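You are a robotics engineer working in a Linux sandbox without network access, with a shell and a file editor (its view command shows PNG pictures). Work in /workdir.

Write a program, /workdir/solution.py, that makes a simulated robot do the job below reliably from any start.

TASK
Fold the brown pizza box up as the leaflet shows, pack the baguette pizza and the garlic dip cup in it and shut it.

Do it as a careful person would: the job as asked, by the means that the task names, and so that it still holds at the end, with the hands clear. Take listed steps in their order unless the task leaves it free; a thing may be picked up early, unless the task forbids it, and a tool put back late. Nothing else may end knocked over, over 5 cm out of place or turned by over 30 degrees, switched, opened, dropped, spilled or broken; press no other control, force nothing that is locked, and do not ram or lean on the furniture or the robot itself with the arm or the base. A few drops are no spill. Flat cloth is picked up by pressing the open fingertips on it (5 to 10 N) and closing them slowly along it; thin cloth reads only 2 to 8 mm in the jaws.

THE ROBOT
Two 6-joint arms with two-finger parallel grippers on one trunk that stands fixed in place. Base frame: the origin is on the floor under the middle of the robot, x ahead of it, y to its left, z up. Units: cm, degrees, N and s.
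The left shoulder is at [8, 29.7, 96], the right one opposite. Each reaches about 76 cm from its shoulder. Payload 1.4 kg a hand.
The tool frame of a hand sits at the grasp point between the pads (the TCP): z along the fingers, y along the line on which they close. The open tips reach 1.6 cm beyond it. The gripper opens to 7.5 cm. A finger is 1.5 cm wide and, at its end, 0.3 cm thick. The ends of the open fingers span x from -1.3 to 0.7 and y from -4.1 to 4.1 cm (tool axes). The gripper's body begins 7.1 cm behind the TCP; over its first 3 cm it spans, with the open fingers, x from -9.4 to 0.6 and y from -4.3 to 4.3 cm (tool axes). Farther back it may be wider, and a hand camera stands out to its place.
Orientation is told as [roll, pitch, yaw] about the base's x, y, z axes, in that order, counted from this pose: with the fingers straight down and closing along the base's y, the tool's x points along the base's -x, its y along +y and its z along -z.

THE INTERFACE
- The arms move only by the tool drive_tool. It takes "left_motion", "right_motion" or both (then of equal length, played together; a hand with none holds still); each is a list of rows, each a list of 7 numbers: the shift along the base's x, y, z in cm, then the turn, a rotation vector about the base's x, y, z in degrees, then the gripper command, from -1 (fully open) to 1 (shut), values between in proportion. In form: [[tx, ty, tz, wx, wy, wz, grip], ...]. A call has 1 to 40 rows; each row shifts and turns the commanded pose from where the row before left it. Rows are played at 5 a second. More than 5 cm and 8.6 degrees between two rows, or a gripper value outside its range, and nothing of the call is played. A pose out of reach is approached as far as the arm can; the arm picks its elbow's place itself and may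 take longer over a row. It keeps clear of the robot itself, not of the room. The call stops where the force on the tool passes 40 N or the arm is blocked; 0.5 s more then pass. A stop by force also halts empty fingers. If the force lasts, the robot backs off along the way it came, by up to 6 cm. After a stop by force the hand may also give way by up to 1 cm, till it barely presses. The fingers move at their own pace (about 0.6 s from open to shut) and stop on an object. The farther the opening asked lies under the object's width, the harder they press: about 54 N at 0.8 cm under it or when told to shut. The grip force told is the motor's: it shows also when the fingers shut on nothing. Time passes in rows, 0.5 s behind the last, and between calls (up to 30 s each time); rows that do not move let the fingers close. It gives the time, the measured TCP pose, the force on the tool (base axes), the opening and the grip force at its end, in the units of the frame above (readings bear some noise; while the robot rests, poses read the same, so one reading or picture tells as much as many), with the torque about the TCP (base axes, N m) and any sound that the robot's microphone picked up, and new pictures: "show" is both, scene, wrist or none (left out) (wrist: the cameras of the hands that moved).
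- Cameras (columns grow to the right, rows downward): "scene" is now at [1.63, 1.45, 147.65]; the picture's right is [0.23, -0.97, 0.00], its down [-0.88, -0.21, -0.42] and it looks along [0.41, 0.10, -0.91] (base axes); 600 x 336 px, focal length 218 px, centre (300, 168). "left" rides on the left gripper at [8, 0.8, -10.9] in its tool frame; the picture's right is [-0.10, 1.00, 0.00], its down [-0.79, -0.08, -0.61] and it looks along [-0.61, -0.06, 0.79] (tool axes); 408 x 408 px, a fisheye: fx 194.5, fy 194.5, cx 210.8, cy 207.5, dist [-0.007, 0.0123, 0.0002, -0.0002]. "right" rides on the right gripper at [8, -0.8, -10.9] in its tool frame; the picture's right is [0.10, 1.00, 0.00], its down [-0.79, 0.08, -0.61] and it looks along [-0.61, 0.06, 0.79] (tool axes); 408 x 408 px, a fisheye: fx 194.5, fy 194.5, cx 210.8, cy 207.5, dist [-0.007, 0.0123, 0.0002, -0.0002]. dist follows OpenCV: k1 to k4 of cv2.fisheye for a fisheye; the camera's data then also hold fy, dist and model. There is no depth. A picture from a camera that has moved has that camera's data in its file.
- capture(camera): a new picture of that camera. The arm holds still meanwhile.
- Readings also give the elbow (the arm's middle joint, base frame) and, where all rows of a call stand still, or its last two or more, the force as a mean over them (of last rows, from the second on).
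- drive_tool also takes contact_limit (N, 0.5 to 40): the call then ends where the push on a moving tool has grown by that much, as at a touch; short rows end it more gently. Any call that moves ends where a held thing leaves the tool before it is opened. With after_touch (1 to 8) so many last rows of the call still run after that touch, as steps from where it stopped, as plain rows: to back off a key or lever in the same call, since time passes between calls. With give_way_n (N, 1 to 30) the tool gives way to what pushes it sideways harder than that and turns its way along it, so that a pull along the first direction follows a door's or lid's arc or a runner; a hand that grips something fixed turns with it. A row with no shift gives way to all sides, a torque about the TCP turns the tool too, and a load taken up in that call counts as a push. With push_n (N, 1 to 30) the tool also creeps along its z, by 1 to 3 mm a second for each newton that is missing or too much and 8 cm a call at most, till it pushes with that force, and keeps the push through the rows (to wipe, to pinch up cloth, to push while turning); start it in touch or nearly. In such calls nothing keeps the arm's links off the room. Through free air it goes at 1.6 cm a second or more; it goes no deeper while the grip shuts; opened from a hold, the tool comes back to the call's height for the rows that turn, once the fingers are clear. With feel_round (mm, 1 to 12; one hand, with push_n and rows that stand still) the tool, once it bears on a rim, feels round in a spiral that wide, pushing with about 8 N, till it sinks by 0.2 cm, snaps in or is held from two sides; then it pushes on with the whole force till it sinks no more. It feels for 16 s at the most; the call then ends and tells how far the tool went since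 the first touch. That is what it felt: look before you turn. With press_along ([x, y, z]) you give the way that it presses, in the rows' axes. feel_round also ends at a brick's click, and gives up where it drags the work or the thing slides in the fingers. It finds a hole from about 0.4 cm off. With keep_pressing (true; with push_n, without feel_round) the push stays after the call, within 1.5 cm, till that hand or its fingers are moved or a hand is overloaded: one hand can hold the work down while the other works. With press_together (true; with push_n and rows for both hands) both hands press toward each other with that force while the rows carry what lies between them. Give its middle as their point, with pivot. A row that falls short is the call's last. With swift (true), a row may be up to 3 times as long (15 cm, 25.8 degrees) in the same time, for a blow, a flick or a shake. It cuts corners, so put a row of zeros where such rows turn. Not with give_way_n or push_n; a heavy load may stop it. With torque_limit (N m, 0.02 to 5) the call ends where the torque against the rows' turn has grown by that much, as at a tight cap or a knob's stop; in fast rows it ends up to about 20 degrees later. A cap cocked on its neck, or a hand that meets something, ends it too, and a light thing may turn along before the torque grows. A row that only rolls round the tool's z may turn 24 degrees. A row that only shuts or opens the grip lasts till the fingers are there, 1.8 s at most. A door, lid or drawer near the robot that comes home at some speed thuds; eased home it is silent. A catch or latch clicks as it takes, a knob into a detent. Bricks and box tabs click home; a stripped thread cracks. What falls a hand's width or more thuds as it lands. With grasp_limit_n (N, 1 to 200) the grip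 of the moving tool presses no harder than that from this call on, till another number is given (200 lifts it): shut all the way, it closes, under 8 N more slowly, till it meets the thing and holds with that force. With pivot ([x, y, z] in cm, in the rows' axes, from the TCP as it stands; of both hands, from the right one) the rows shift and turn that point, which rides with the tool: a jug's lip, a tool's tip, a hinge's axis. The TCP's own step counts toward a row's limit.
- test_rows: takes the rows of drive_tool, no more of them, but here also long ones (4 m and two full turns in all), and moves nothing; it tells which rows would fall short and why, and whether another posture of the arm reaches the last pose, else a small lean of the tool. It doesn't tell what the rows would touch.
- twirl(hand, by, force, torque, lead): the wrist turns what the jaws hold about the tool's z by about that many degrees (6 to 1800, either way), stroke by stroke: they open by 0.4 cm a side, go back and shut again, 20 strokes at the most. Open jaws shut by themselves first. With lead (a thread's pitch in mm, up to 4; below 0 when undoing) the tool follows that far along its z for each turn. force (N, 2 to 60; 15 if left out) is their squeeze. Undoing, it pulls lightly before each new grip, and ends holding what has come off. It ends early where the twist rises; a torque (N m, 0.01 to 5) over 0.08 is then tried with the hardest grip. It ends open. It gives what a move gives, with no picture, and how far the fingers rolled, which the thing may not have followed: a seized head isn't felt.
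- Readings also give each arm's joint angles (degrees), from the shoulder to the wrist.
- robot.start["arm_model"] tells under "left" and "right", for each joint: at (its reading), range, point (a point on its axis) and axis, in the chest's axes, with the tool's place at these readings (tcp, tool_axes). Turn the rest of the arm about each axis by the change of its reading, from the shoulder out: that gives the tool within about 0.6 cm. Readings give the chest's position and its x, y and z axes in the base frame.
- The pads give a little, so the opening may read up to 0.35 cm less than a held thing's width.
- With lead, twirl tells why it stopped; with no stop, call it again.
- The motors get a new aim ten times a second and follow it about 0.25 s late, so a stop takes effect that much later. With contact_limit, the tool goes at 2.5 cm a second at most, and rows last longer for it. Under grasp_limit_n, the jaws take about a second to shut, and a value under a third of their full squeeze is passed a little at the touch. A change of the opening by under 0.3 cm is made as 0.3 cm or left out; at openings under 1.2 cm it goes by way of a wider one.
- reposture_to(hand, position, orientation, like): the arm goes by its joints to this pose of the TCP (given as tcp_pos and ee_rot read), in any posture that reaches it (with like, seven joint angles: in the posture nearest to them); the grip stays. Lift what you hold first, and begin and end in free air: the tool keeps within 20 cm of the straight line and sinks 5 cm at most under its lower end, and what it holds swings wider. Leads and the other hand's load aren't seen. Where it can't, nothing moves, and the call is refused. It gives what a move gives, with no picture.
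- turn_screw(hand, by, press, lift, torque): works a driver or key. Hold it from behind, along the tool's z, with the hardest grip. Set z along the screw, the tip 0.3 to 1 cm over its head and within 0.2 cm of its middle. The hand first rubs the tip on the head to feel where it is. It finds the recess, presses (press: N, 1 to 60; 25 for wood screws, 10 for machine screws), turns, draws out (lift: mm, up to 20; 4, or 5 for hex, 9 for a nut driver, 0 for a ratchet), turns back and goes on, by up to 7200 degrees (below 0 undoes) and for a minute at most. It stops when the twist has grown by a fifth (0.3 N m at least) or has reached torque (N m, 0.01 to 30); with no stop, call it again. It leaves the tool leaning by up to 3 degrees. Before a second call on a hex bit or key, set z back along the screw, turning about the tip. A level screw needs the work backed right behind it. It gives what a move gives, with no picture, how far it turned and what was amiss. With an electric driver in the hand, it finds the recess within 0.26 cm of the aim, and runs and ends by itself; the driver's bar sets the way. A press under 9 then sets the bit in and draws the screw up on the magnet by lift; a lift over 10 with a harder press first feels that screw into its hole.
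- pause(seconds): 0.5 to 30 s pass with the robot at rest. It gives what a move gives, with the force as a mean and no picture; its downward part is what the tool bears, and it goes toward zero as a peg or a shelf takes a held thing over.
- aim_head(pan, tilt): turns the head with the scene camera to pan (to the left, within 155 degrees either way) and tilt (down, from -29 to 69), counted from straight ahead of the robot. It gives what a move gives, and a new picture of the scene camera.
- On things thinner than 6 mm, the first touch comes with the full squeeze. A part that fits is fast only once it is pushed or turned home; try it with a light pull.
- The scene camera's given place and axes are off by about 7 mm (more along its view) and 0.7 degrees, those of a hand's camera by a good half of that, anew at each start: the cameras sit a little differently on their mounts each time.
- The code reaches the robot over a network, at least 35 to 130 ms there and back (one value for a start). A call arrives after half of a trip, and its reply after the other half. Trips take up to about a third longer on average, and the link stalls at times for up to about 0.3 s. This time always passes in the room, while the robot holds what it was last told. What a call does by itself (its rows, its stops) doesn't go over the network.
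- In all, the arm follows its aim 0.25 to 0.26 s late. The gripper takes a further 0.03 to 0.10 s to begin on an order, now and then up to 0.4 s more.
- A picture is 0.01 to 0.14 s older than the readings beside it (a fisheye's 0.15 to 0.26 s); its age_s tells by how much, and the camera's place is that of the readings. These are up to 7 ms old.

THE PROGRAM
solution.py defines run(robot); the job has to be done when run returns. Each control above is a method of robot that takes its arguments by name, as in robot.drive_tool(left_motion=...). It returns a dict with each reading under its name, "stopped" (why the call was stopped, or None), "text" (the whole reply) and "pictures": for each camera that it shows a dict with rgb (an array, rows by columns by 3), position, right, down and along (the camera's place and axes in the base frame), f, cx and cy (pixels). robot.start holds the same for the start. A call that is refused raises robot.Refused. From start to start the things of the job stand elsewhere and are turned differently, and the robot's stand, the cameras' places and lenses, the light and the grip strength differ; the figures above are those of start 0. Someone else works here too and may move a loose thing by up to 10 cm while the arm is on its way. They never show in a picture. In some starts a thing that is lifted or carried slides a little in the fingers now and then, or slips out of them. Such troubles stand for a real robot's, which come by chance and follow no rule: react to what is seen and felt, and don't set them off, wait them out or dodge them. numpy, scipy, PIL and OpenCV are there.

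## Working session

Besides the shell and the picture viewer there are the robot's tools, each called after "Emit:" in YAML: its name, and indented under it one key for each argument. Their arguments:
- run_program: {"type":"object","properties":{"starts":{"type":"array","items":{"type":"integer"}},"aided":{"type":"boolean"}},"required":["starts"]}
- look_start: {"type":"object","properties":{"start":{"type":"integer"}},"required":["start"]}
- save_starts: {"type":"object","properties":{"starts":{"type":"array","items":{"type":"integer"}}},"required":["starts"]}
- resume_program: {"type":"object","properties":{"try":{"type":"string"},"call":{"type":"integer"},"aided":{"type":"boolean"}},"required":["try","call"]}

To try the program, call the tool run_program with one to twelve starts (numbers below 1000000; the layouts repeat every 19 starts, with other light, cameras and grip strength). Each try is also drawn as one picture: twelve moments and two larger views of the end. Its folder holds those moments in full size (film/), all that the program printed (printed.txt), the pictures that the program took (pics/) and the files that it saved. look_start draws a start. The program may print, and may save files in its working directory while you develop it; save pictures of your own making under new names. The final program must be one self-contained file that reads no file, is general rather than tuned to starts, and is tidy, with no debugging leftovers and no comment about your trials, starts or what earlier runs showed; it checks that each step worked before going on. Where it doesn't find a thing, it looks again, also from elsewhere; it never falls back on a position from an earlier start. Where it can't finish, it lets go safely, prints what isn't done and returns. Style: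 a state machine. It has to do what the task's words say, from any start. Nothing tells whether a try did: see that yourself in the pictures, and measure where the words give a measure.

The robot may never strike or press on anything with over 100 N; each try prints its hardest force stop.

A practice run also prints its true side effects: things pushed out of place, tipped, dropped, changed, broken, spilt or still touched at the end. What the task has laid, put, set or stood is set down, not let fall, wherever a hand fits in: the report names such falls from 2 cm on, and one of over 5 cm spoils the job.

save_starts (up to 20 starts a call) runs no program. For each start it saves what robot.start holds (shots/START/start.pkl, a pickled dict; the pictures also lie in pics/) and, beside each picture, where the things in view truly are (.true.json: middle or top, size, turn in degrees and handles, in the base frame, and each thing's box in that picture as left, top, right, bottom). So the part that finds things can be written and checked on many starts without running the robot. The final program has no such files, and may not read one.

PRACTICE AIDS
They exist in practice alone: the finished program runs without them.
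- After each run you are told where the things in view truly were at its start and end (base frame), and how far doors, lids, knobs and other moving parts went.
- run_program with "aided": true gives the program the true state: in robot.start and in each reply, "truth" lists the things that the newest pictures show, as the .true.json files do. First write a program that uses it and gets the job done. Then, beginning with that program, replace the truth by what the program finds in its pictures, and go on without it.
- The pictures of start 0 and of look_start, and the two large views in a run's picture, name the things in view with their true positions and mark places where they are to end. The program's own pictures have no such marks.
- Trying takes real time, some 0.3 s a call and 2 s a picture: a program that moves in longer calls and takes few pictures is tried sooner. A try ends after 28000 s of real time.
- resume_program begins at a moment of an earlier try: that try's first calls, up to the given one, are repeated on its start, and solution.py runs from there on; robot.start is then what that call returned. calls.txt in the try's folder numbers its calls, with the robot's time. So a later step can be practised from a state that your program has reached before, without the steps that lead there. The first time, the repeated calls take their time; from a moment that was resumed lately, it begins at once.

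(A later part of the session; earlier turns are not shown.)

```bash
cd /workdir; ls; wc -l src/*.py
```

```text
L
M
S
cal.pkl
cal1.py
cal2.py
cal3.py
cal4.py
crop.py
dev.py
devkit.py
e.py
ed.py
errors.pkl
fmap.py
fmap2.py
g.py
kin.py
lib.py
mk.sh
mock.py
mock2.py
model.py
off.py
old
pics
plan_dev.py
r.py
runs
sheet.py
shots
solution.py
src
st.py
start0
t.py
t2.py
view
vis_dev.py
x.py
x1.py
x2.py
x3.py
    70 src/a_head.py
   234 src/b_arm.py
   139 src/c_box.py
   359 src/d_sight.py
   116 src/e_bench.py
   245 src/f_moves.py
   109 src/g_fold.py
    63 src/h_ears.py
    90 src/i_front.py
   109 src/j_lid.py
    51 src/k_food.py
   107 src/l_layout.py
   306 src/m_work.py
   276 src/n_folder.py
   132 src/p_job.py
  2406 total
```

```bash
cd /workdir; cat src/a_head.py src/b_arm.py
```

```text
"""Folds the pizza box, packs the baguette and the dip cup, and shuts the lid.

Lengths are in cm, angles in degrees, forces in N. A pose is a 4x4 matrix.
The box's frame: u across the box, v from the front wall to the lid, z up from the table.
"""
from collections import Counter, namedtuple
from contextlib import suppress
from functools import cached_property

import cv2
import numpy as np
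from scipy.ndimage import map_coordinates
from scipy.optimize import least_squares
from scipy.spatial.distance import cdist
from scipy.spatial.transform import Rotation

HANDS = ('left', 'right')
X, Y, Z = np.eye(3)


def turn(axis, degrees):
    axis = np.asarray(axis, float)
    x, y, z = axis / np.linalg.norm(axis)
    K = np.array([[0, -z, y], [z, 0, -x], [-y, x, 0]])
    return np.eye(3) + sin(degrees) * K + (1 - cos(degrees)) * K @ K


def sin(degrees):
    return np.sin(np.radians(degrees))


def cos(degrees):
    return np.cos(np.radians(degrees))


def atan(y, x):
    return np.degrees(np.arctan2(y, x))


def unit(v):
    return v / (np.linalg.norm(v, axis=-1, keepdims=True) + 1e-12)


def cross(a, b):
    return np.array([a[1] * b[2] - a[2] * b[1], a[2] * b[0] - a[0] * b[2], a[0] * b[1] - a[1] * b[0]])


def frame(R, p):
    T = np.eye(4)
    T[:3, :3], T[:3, 3] = R, p
    return T


def inverse(T):
    return frame(T[:3, :3].T, -T[:3, :3].T @ T[:3, 3])


def place(T, points):
    return np.asarray(points, float) @ T[:3, :3].T + T[:3, 3]


def nudge(x):
    """The small move of a rotation vector x[:3] and a shift x[3:]."""
    return frame(Rotation.from_rotvec(x[:3], degrees=True).as_matrix(), x[3:6])


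def step_between(A, B):
    """Shift and rotation vector, in the outer axes, that lead from pose A to pose B."""
    return np.r_[B[:3, 3] - A[:3, 3], Rotation.from_matrix(B[:3, :3] @ A[:3, :3].T).as_rotvec(degrees=True)]


# ---------------------------------------------------------------- the arms

SHOULDER = {'left': np.array([6., 30., 96.]), 'right': np.array([6., -30., 96.])}
UPPER, FORE, FORE_BEND, WRIST, HAND_LEN, HAND_OFF = 26.4, 25.22, 13.76, 7.4, 16.62, 4.41
JOINT_STIFFNESS = np.radians([80., 80, 80, 10, 10, 10])  # N m per degree
TIP, OPEN = 1.6, 7.5
FINGERS_DOWN = np.diag([-1., 1, -1])
CAMERA_AT = np.array([8., 0, -10.9])
SHUT_FINGERS = np.array([(x, s * (.3 + .28 * up), -up) for up in np.arange(0, 4.5, .25)
                         for x in np.linspace(.6, -.6 - .9 * up, 4) for s in (-1, 1)])  # their hull, from the tip
Links = namedtuple('Links', 'tool axes points')


def joints_of(hand, T):
    """The six joint angles for a tool pose; out of reach, the arm is stretched."""
    R = T[:3, :3]
    W = T[:3, 3] - R @ [HAND_OFF, 0, HAND_LEN] - SHOULDER[hand]
    q1 = atan(W[1], W[0])
    out, side = np.array([cos(q1), sin(q1), 0]), np.array([-sin(q1), cos(q1), 0])
    across = R[:, 2] @ side
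    d = unit(R[:, 2] - across * side)
    k = cross(d, side)
    J = W - WRIST * d - 2 * out
    span = np.hypot(J @ out, J[2])
    bend = np.degrees(np.arccos(np.clip((span ** 2 - UPPER ** 2 - FORE ** 2) / (2 * UPPER * FORE), -1, 1)))
    q2 = atan(J @ out, J[2]) - atan(FORE * sin(bend), UPPER + FORE * cos(bend))
    q3 = bend + FORE_BEND
    q4 = 180 - atan(d @ out, -d[2]) - q2 - q3
    q5 = np.degrees(np.arcsin(np.clip(across, -1, 1)))
    q6 = atan(R[:, 1] @ k, -R[:, 0] @ k)
    return np.array([q1, q2, q3, q4, q5, q6])


def leeway(q):
    """The least margin to a joint's limit or to the stretched elbow."""
    return min(q[2] - FORE_BEND - 8, 175 - q[2], 88 - abs(q[3]), 88 - abs(q[4]), 118 - abs(q[5]))


def links_of(hand, q):
    """The tool pose and the joints' axes at these joint angles."""
    out, side = np.array([cos(q[0]), sin(q[0]), 0]), np.array([-sin(q[0]), cos(q[0]), 0])
    fore, pitch = q[1] + q[2] - FORE_BEND, 180 - q[1] - q[2] - q[3]
    S = SHOULDER[hand] + 2 * out
    E = S + UPPER * (sin(q[1]) * out + cos(q[1]) * Z)
    J = E + FORE * (sin(fore) * out + cos(fore) * Z)
    d = sin(pitch) * out - cos(pitch) * Z
    W, k = J + WRIST * d, cross(d, side)
    z = cos(q[4]) * d + sin(q[4]) * side
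    x = -cos(q[5]) * k + sin(q[5]) * cross(k, z)
    tool = frame(np.array([x, cross(z, x), z]).T, W + HAND_OFF * x + HAND_LEN * z)
    return Links(tool, np.array([Z, side, side, side, k, z]), np.array([SHOULDER[hand], S, E, J, W, W]))


def torques(links, force, at):
    return (np.cross(at - links.points, force) * links.axes).sum(1) / 100


def weight_torques(links):
    _, S, E, J, W, _ = links.points
    total = np.zeros(6)
    for weight, at, carried_by in ((10, place(links.tool, [-3.5, 0, -12]), 6), (4, W, 4),
                                   (10, (E + 2 * J) / 3, 3), (15, (S + 2 * E) / 3, 2)):
        total[:carried_by] += torques(links, -weight * Z, at)[:carried_by]
    return total


class Arm:
    """Relates where the tool is read to where it truly is.

    The errors are six joint offsets, the mount's tilt (2) and shift (3), the give of the elbow and of the
    wrist under load, the turn (3) and shift (3) of the camera, and six offsets that hold only near one posture.
    """
    USUAL = np.r_[np.zeros(11), .2, .45, np.zeros(12)]
    SPREAD = np.r_[1, 1.5, 1.5, 3, 2, 2, 1, 1, 1, .7, .5, .15, .25, .35, .35, .35, .25, .25, .45, .15, .15, .2, .4, .4, .4]
    CAMERA, PASSING = slice(13, 19), slice(19, 25)

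    def __init__(self, hand):
        self.hand = hand
        self.errors = self.USUAL.copy()

    def _mount(self, errors):
        S = SHOULDER[self.hand]
        return frame(np.eye(3), S) @ nudge(np.r_[errors[6:8], 0, errors[8:11]]) @ frame(np.eye(3), -S)

    @staticmethod
    def _give(errors):
        return np.array([0, 0, errors[11], errors[12], errors[12], errors[12]])

    def true_pose(self, read, load=0., errors=None):
        errors = self.errors if errors is None else errors
        q = joints_of(self.hand, read)
        links = links_of(self.hand, q)
        bent = links_of(self.hand, q + errors[:6] + errors[self.PASSING] + self._give(errors) * (weight_torques(links) + load)).tool
        return self._mount(errors) @ bent @ inverse(links.tool) @ read

    def command(self, T, force=None, at=None):
        """Joint angles to ask for so that the tool is truly at T and exerts `force` at the point `at`."""
        back = inverse(self._mount(self.errors))
        q = joints_of(self.hand, back @ T)
        links, give = links_of(self.hand, q), self._give(self.errors)
        q = q - self.errors[:6] - self.errors[self.PASSING] - give * weight_torques(links)
        if force is not None:
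            q = q + torques(links, force, place(back, at)) * (1 / JOINT_STIFFNESS + give)
        return q


def hand_balls(width):
    """Spheres (x, y, z, radius) in the tool's frame that cover the gripper and its camera."""
    balls = [(x, y, -7.8, 1.3) for x in (-8.2, -5.7, -3.1, -.5) for y in (-3.2, -1.1, 1.1, 3.2)]
    balls += [(-4.4, 0, z, 3.2) for z in (-10.5, -13, -15.5)]
    balls += [(x, 0, -12, .9) for x in (0, 1.5, 3, 4.5, 6)] + [(8.6, 0, -11.8, 2.2)]
    finger = ((-.7, 1.1, -5.8, 1.4), (-3, 1.1, -5.8, 1.4), (-5.3, 1.1, -5.8, 1.4), (-7.8, 1.1, -6.2, 1.5),
              (-.4, .8, -3.4, 1), (-2.2, .8, -3.4, 1), (-4, .7, -3.6, .9), (-.2, .5, -1.6, .7),
              (-1.4, .5, -1.6, .7), (-2.5, .5, -1.9, .6), (0, .3, -.2, .5), (-1.2, .3, -.2, .5), (0, .15, 1.1, .4))
    balls += [(x, s * (width / 2 + y), z, r) for s in (-1, 1) for x, y, z, r in finger]
    return np.array(balls)


def arm_balls(hand, q, width):
    """Spheres over the hand and wrist, and spheres over the upper arm and forearm."""
    links = links_of(hand, q)
    _, S, E, J, W, _ = links.points
    side, k = links.axes[1], links.axes[4]
    balls = hand_balls(width)
    wrist = [[*(J + 1.5 * side), 4], [*(J - 1.5 * side), 4], [*(W + 3.5 * k), 3.8], [*(W + 8 * k), 4.2], [*W, 3.6]]
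    knee = E + 6 * (sin(q[1] + q[2] - 90) * cross(side, Z) + cos(q[1] + q[2] - 90) * Z)
    t = np.linspace(0, 1, 6)[:, None]
    return (np.vstack([np.c_[place(links.tool, balls[:, :3]), balls[:, 3]], wrist]),
            np.vstack([np.c_[S + t * (E - S), 4.5 + 1.5 * t], np.c_[knee + t * (J - knee), 5.2 - 1.4 * t]]))


def body_gap(hand, q, width):
    """How far the hand is from the zone that the robot keeps free round its platform, mast and upper arm."""
    balls, arm = arm_balls(hand, q, width)
    platform = np.hypot(np.maximum(balls[:, 0] - 16.5, 0), np.maximum(balls[:, 2] - 89, 0))
    mast = np.hypot(balls[:, 0], balls[:, 1]) - 13
    return min((np.minimum(platform, mast) - balls[:, 3]).min(), gap(balls[:-5], arm[:6])) - .9


def gap(A, B):
    return (cdist(A[:, :3], B[:, :3]) - A[:, None, 3] - B[None, :, 3]).min(initial=99.)


Goal = namedtuple('Goal', 'pose width force at', defaults=[None] * 4)


class Body:
    """Drives the two arms to true poses and keeps the newest readings."""

    def __init__(self, robot):
        self.robot, self.reading = robot, robot.start
        self.arms = {hand: Arm(hand) for hand in HANDS}
        self.aim = {hand: self.read_pose(hand) for hand in HANDS}
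        self.opening = {hand: min(self.width(hand), OPEN) for hand in HANDS}
        self.clicks = 0

    def read_pose(self, hand):
        R = Rotation.from_euler('xyz', self.reading[hand + '_ee_rot'], degrees=True).as_matrix()
        return frame(R @ FINGERS_DOWN, self.reading[hand + '_tcp_pos'])

    def load(self, hand):
        return (joints_of(hand, self.read_pose(hand)) - joints_of(hand, self.aim[hand])) * JOINT_STIFFNESS

    def pose(self, hand):
        return self.arms[hand].true_pose(self.read_pose(hand), self.load(hand))

    def joints(self, hand):
        return joints_of(hand, self.pose(hand))

    def balls(self, hand):
        return np.vstack(arm_balls(hand, self.joints(hand), self.width(hand)))

    def width(self, hand):
        return self.reading[hand + '_gripper_width']

    def squeeze(self, hand):
        return self.reading[hand + '_grasp_force']

    def force(self, hand):
        return np.array(self.reading[hand + '_force'])

    def _row(self, hand, step):
        return [*map(float, step), float(np.clip(1 - 2 * self.opening[hand] / OPEN, -1, 1))]

    def _rows(self, hand, goals, speed, spin):
        rows = []
        for goal in goals:
            target = self.aim[hand]
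            if goal.pose is not None:
                target = links_of(hand, self.arms[hand].command(goal.pose, goal.force, goal.at)).tool
            step = step_between(self.aim[hand], target)
            n = int(max(np.linalg.norm(step[:3]) / speed, np.linalg.norm(step[3:]) / spin)) + 1
            self.aim[hand] = target
            if goal.width is not None:
                self.opening[hand] = goal.width
            rows += [self._row(hand, step / n)] * n
        return rows

    def play(self, rows, wait=0, **options):
        """Plays rows for one or both hands; tells whether all were played."""
        n = max(map(len, rows.values())) + wait
        rows = {hand: r + [self._row(hand, np.zeros(6))] * (n - len(r)) for hand, r in rows.items()}
        for first in range(0, n, 40):
            motions = {hand + '_motion': r[first:first + 40] for hand, r in rows.items()}
            self.reading = self.robot.drive_tool(**motions, **options)
            self._listen()
            short = [h for h in rows if self.reading['stopped'] or h + ' hand out of reach' in self.reading['text']]
            for hand in short:
                self.aim[hand] = self.read_pose(hand)
            if short:
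                return False
        return True

    def strayed(self, hand):
        """In free air: tells whether the tool rests off its aim, and then counts on from where it is."""
        off = step_between(self.aim[hand], self.read_pose(hand))
        if np.linalg.norm(off[:3]) < .7 and np.linalg.norm(off[3:]) < 2.2:
            return False
        self.aim[hand] = self.read_pose(hand)
        return True

    def move(self, hand, *goals, speed=2., spin=7., **options):
        return self.play({hand: self._rows(hand, goals, speed, spin)}, **options)

    def pause(self, seconds):
        self.reading = self.robot.pause(seconds=seconds)
        self._listen()

    def _listen(self):
        self.clicks += sum(line.count('click') for line in self.reading['text'].split('\n') if line.startswith('heard'))

    def aim_head(self, pan, tilt):
        self.reading = self.robot.aim_head(pan=pan, tilt=tilt)
```

```bash
cd /workdir; cat src/c_box.py src/f_moves.py
```

```text
# ---------------------------------------------------------------- the box and the bench

CARD = .3
NOTHING = np.zeros((0, 4))
Panel = namedtuple('Panel', 'parent crease axis outline')


def _mirrored(points):
    return [(-u, v) for u, v in points[::-1]]


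def _whole(half):
    return half + _mirrored(half)


def _cut_pattern():
    """Each panel with its parent, a point on its crease, the axis of its fold and its outline in the flat blank."""
    panels = {
        'base': Panel(None, None, None, _whole([(9.05, -9.55), (9.05, 9.55)])),
        'front': Panel('base', (0, -9.55), (-1, 0), _whole([(9.05, -13.87), (9.05, -9.55)])),
        'top': Panel('front', (0, -13.87), (-1, 0), _whole([(8.7, -14.55), (8.7, -13.87)])),
        'inner': Panel('top', (0, -14.55), (-1, 0), _whole(
            [(3.3, -18.53), (3.6, -18.83), (6.4, -18.83), (6.7, -18.53), (8.4, -18.53), (8.7, -14.55)])),
        'back': Panel('base', (0, 9.55), (1, 0), _whole([(9.05, 9.55), (9.05, 13.87)])),
        'lid': Panel('back', (0, 13.87), (1, 0), _whole([(8.58, 13.87), (8.58, 32.)])),
        'flap': Panel('lid', (0, 32.), (1, 0), _whole([(7.95, 32.), (6.85, 35.35)]))}
    for s, tag in ((1, '+'), (-1, '-')):
        put = list if s > 0 else _mirrored
        panels['side' + tag] = Panel('base', (9.05 * s, 0), (0, -s), put(
            [(9.05, -9.22), (13.35, -9.22), (13.35, 9.22), (9.05, 9.22)]))
        panels['fear' + tag] = Panel('side' + tag, (0, -9.22), (-1, 0), put(
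            [(9.33, -14.67), (12.1, -14.67), (13.08, -12.7), (13.08, -9.22), (9.33, -9.22)]))
        panels['bear' + tag] = Panel('side' + tag, (0, 9.22), (1, 0), put(
            [(9.33, 9.22), (13.08, 9.22), (13.08, 12.2), (12.1, 14.09), (9.33, 14.09)]))
        panels['wing' + tag] = Panel('lid', (8.58 * s, 0), (0, -s), put(
            [(8.58, 14.4), (9.8, 15.05), (10.8, 16.2), (11.93, 18.25), (11.93, 29.85), (8.58, 31.2)]))
    return panels


PANELS = _cut_pattern()
HINGES = [name for name in PANELS if name != 'base']
EARS = ('fear+', 'fear-', 'bear+', 'bear-')
FRONT = ('front', 'top', 'inner', 'fear+', 'fear-')
LID = ('back', 'lid', 'flap', 'wing+', 'wing-')


def panel_frames(angles):
    """For each panel the move from the flat blank to its folded place, in the box's frame."""
    frames = {'base': np.eye(4)}
    for name in HINGES:
        panel = PANELS[name]
        R, at = turn([*panel.axis, 0], angles[name]), np.array([*panel.crease, CARD / 2])
        frames[name] = frames[panel.parent] @ frame(R, at - R @ at)
    return frames


def _along_rim(outline, pitch, margin):
    """Points along a panel's outline, each with the outward direction."""
    rim = np.array(outline, float)
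    for a, b in zip(rim, np.roll(rim, -1, 0)):
        length, along = np.linalg.norm(b - a), unit(b - a)
        outward = np.array([along[1], -along[0]])
        outward *= -1 if cv2.pointPolygonTest(np.float32(rim), tuple((a + b) / 2 + .05 * outward), False) > 0 else 1
        for t in np.arange(margin, length - margin, pitch):
            yield a + t * along, outward


def _scatter(outline, pitch=1.2):
    """Points over a panel's mid-plane and along its rim."""
    points = [point for point, _ in _along_rim(outline, pitch, 0)]
    (u0, v0), (u1, v1) = np.min(outline, 0), np.max(outline, 0)
    points += [(u, v) for u in np.arange(u0, u1, pitch) for v in np.arange(v0, v1, pitch)
               if cv2.pointPolygonTest(np.float32(outline), (u, v), True) > .4]
    return np.c_[points, np.full(len(points), CARD / 2)]


def _panel_map():
    """The flat blank drawn at 20 cells a cm; each cell holds its panel's number."""
    cells = np.full((1600, 1600), -1, np.int32)
    for k, panel in enumerate(PANELS.values()):
        cv2.fillPoly(cells, [np.int32(np.round(np.array(panel.outline) * 20 + 800))], k)
    return cells


SCATTER = {name: _scatter(panel.outline) for name, panel in PANELS.items()}
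PANEL_MAP = _panel_map()


def panel_at(points):
    cells = np.clip(np.round(points[..., :2] * 20 + 800), 0, 1599).astype(int)
    return PANEL_MAP[cells[..., 1], cells[..., 0]]


class Scene:
    """What is known of the bench and the things on it."""

    def __init__(self):
        self.table = 74.
        self.box = None
        self.angles = dict.fromkeys(HINGES, 0.)
        self.front_edge = self.right_edge = None
        self.clutter = NOTHING
        self.food, self.packed = {}, set()

    def loose(self):
        return [name for name in sorted(self.food) if name not in self.packed]

    def opened(self):
        """How far the back wall and the lid are bent together; shut, it is 180."""
        return self.angles['back'] + self.angles['lid']

    def box_points(self, without=()):
        frames = panel_frames(self.angles)
        return np.vstack([place(frames[name], SCATTER[name]) for name in PANELS if name not in without])

    def box_balls(self, without=()):
        """Spheres over the parts of the box that stand off the table."""
        points = self.box_points(without)
        points = points[points[:, 2] > .7]
        return np.c_[place(self.box, points), np.full(len(points), CARD / 2)]

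    def lid_balls(self, *openings):
        """Spheres over the lid as it stands when opened by each of these angles."""
        points = np.vstack([place(frames[name], SCATTER[name][::2]) for opened in openings for name in LID[1:]
                            for frames in [panel_frames({**self.angles, 'back': min(opened, 90), 'lid': max(opened - 90, 0)})]])
        return np.c_[place(self.box, points), np.full(len(points), .3)]

    def food_balls(self, without=()):
        return np.vstack([NOTHING] + [np.c_[place(pose, FOOD[name].balls[:, :3]), FOOD[name].balls[:, 3]]
                                      for name, pose in self.food.items() if name not in without])

    def obstacles(self, without=()):
        return np.vstack([self.box_balls(without), self.food_balls(without), self.clutter])


Food = namedtuple('Food', 'length width height grip coloured balls')
FOOD = {'baguette': Food(15., 5.2, 2.6, 4.3, (1.9, 2.6), np.array([(x, y, 1.3, 1.5) for x in np.linspace(-6, 6, 9) for y in (-1.2, 1.2)])),
        'cup': Food(5.4, 5.4, 2.9, 4.8, (2.8, 2.9), np.array([(1.4 * cos(a), 1.4 * sin(a), 1.8, 1.5) for a in range(0, 360, 60)]))}


# ---------------------------------------------------------------- moving about

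class Setback(Exception):
    """A step did not go as planned; the state machine looks again and retries."""


Option = namedtuple('Option', 'hand move cost')  # a move starts from hover(); outline() has goals that stand for all of it


def other(hand):
    return HANDS[hand == 'left']


def grip_axes(closing, lean=0., roll=0., flip=1):
    """Tool axes with the fingers down and closing along the level direction `closing`.

    The hand then rolls about that direction and leans towards it; `flip` picks the camera's side.
    """
    along = unit(np.asarray(closing, float))
    aside = cross(Z, along)
    return turn(aside, lean) @ turn(along, roll) @ np.array([flip * aside, flip * along, -Z]).T


def lifted(pose, height):
    return frame(pose[:3, :3], pose[:3, 3] + height * Z)


def between(A, B, t):
    step = t * step_between(A, B)
    return frame(Rotation.from_rotvec(step[3:], degrees=True).as_matrix() @ A[:3, :3], A[:3, 3] + step[:3])


def apart(A, B):
    """Distance and angle between two poses."""
    step = step_between(A, B)
    return np.linalg.norm(step[:3]), np.linalg.norm(step[3:])


def hand_at(goal):
    balls = hand_balls(goal.width)
    return np.c_[place(goal.pose, balls[:, :3]), balls[:, 3]]


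def taken_by(hand, goal):
    return np.vstack(arm_balls(hand, joints_of(hand, goal.pose), goal.width))


def swept(option):
    """Spheres over all that the arm takes up during a move."""
    return np.vstack([taken_by(option.hand, goal) for goal in option.move.outline()])


class Viewpoint:
    """The open hand's camera looks along `sight` at a target, just beyond the fingertips."""

    def __init__(self, target, distance, sight, yaw):
        R = turn(cross(-Z, sight) + 1e-6 * X, np.degrees(np.arccos(-sight[2]))) @ turn(Z, yaw) @ FINGERS_DOWN @ turn(Y, 10)
        self.pose = frame(R, target - distance * sight - R @ CAMERA_AT)

    def outline(self):
        return [Goal(self.pose, OPEN)]


class Mover:
    """Judges poses and takes a hand through free air."""
    PARKED = {'left': np.array([50., -10, 100, 70, 0, 0]), 'right': np.array([-50., -10, 100, 70, 0, 0])}
    PACE = np.array([3, 3, 4, 6, 6, 8])  # joint steps of a route

    def __init__(self, body, scene):
        self.body, self.scene = body, scene
        self.busy = set()

    def clearance(self, hand, q, width, obstacles):
        """Free space round the arm; the fingers may come down to the table."""
        balls = np.vstack(arm_balls(hand, q, width))
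        bulky = balls[balls[:, 3] > 1]
        return min(gap(balls, obstacles), (bulky[:, 2] - bulky[:, 3]).min() - self.scene.table)

    def ease(self, hand, goals, obstacles, enough=-np.inf, snug=NOTHING):
        """How well the arm can do these goals: above 0 it can, and 1 is with room to spare.

        The fingers may come close to what is `snug`.
        """
        arm, worst = self.body.arms[hand], 1.
        for goal in goals:
            free = arm.command(goal.pose)
            loaded = free if goal.force is None else arm.command(goal.pose, goal.force, goal.at)
            worst = min(worst, (leeway(free) - 1) / 12, (leeway(loaded) - 1) / 12, (23 - abs(loaded - free).max()) / 3)
            if worst > enough:
                q = joints_of(hand, goal.pose)
                worst = min(worst, (self.clearance(hand, q, goal.width, obstacles) - .3) / 1.5,
                            4 * gap(arm_balls(hand, q, goal.width)[0], snug),
                            body_gap(hand, free, goal.width) / 1.5, body_gap(hand, loaded, goal.width) / 1.5)
            if worst <= enough:
                break
        return worst

    def choose(self, options, obstacles, snug=NOTHING, least=0.):
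        """The option with the most ease less its cost, or None where none can be done."""
        best, best_score = None, -np.inf
        taken = np.vstack([obstacles] + [self.body.balls(hand) + [0, 0, 0, 1] for hand in self.busy])
        for option in sorted(options, key=lambda option: option.cost):
            if 1 - option.cost <= best_score:
                break
            ease = self.ease(option.hand, option.move.outline(), taken, max(best_score + option.cost, least), snug)
            if ease > least and ease - option.cost > best_score:
                best, best_score = option, ease - option.cost
        return best

    def way(self, hand, pose):
        """How many steps the arm is from a pose."""
        return abs((joints_of(hand, pose) - joints_of(hand, self.body.aim[hand])) / self.PACE).max()

    def _arches(self, hand, start, end):
        """Routes of joint angles from start to end, the lowest first."""
        for rise, out in ((0, 0), (3, 0), (6, 0), (4, 5), (10, 0), (10, 8), (10, -8), (15, 0), (20, 0), (20, -12), (26, -6)):
            corners = [start]
            for q in (start, end) if rise else ():
                high = joints_of(hand, frame(np.eye(3), rise * Z + out * X) @ links_of(hand, q).tool)
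                high[2], high[3] = max(high[2], FORE_BEND + 12), np.clip(high[3], -85, 85)
                corners.append(high)
            corners.append(end)
            yield [a + (b - a) * t for a, b in zip(corners, corners[1:])
                   for t in np.linspace(0, 1, int((abs(b - a) / self.PACE).max()) + 2)[1:]]

    def _route(self, hand, start, end, width, obstacles, wary):
        """The poses of the lowest arch that is clear. It may be as tight as its ends only near them, if that can be had."""
        def margins(q):
            pose = links_of(hand, q).tool
            return np.array([self.clearance(hand, q, width, obstacles), pose[2, 3] - self.scene.table,
                             body_gap(hand, self.body.arms[hand].command(pose), width)])

        ends = [(links_of(hand, q).tool[:3, 3], margins(q) - .3) for q in (start, end)]
        for growth in (.4, .1, 0):
            for route in self._arches(hand, start, end):
                poses = [links_of(hand, q).tool for q in route]
                needs = [np.min([(3, 6, .5 + wary)] + [tight + growth * np.linalg.norm(pose[:3, 3] - at) for at, tight in ends], 0)
                         for pose in poses]
                if all((margins(q) >= need).all() for q, need in zip(route, needs)):
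                    return poses
        return None

    def travel(self, hand, pose, width=None, may_shoo=True):
        """Takes the hand through free air to a pose, moving the other arm aside if it is idle and in the way."""
        body, end = self.body, joints_of(hand, pose)
        may_shoo = may_shoo and other(hand) not in self.busy
        for attempt in range(4):
            obstacles = np.vstack([self.scene.obstacles(), body.balls(other(hand))])
            span = max(body.width(hand), width or 0)
            route = None
            if gap(np.vstack(arm_balls(hand, end, span)), body.balls(other(hand))) > (5 if may_shoo else .3):
                route = self._route(hand, body.joints(hand), end, span, obstacles, attempt)
            if route is None and may_shoo:
                self.park(other(hand))
                may_shoo = False
                continue
            if route is None:
                raise Setback('no free way for the %s hand' % hand)
            if body.move(hand, *[Goal(step, width) for step in route], speed=4.5, spin=8.4, wait=2) and not body.strayed(hand):
                return
        raise Setback('the %s hand does not get to its place' % hand)

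    def make_way(self, option):
        """Parks the other arm if it is idle and near to what this move takes up."""
        idle = other(option.hand)
        if idle not in self.busy and gap(swept(option), self.body.balls(idle)) < 5:
            self.park(idle)

    def park(self, hand):
        pose = links_of(hand, self.PARKED[hand]).tool
        if self.way(hand, pose) > 2:
            self.travel(hand, pose, may_shoo=False)


# ---------------------------------------------------------------- holding and sliding the box

def tip_goal(R, tip, force=None, width=0.):
    return Goal(frame(R, tip - TIP * R[:, 2]), width, force, tip)


class Press:
    """The lowest edge of the shut fingertips bears with a force on a spot of the box."""

    def __init__(self, box, R, spot, force):
        self.box, self.R, self.spot, self.force = box, R, spot, force
        end = SHUT_FINGERS[:8] @ R.T
        self.edge = end[end[:, 2] < end[:, 2].min() + .15].mean(0)

    def goal(self, lift=0., force=None):
        return tip_goal(self.R, place(self.box, self.spot) - self.edge + lift * Z, force)

    def hover(self):
        return self.goal(6)

    def landing(self):
        return [self.goal(1), self.goal(), self.goal(force=self.force)]

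    def leaving(self):
        return [self.goal(), self.hover()]

    def outline(self):
        return [self.hover(), self.landing()[-1]]


class Slide:
    """Both open fingertips press on the box's floor and draw it over the table.

    They can turn it only while it glides, so a short way with much turn is lengthened by loops.
    """
    PRESS, DRAG, LOOP = 17., .35, 1.5

    def __init__(self, start, end, spot, yaw, roll, spread):
        self.spread, self.grip = spread, frame(grip_axes(turn(Z, yaw) @ Y, 0, roll), [*spot, CARD])
        shift, spin = apart(start, end)
        self.loops = min(int(np.ceil(max(.6 * spin - shift - 1.5, 0) / 9)), 3)
        lag = np.clip(step_between(start, end)[5], -3, 3)
        self.start, self.end = start @ self.grip, end @ self.grip @ frame(turn(self.grip[2, :3], lag), 0 * Z)

    def tips(self, t):
        phase = 360 * self.loops * t
        return frame(np.eye(3), self.LOOP * np.array([1 - cos(phase), sin(phase), 0])) @ between(self.start, self.end, t)

    def goal(self, t, press=0., drag=0., lift=0.):
        tips, way = lifted(self.tips(t), lift), (self.tips(t + .005) - self.tips(t - .005))[:3, 3] * 100
        return tip_goal(tips[:3, :3], tips[:3, 3], press * (drag * way / max(np.linalg.norm(way), 1) - Z), self.spread)

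    def box_at(self, t):
        return self.tips(t) @ inverse(self.grip)

    def hover(self):
        return self.goal(0, lift=6.5)

    def landing(self):
        return [self.goal(0, lift=1), self.goal(0), self.goal(0, self.PRESS)]

    def drawing(self):
        return [self.goal(t, self.PRESS, self.DRAG) for t in np.linspace(0, 1, 9 + 12 * self.loops)]

    def leaving(self):
        return [self.goal(1, self.PRESS / 2), self.goal(1), self.goal(1, lift=6.5)]

    def outline(self):
        return [self.hover(), *self.drawing()[::4], self.leaving()[-1]]
```

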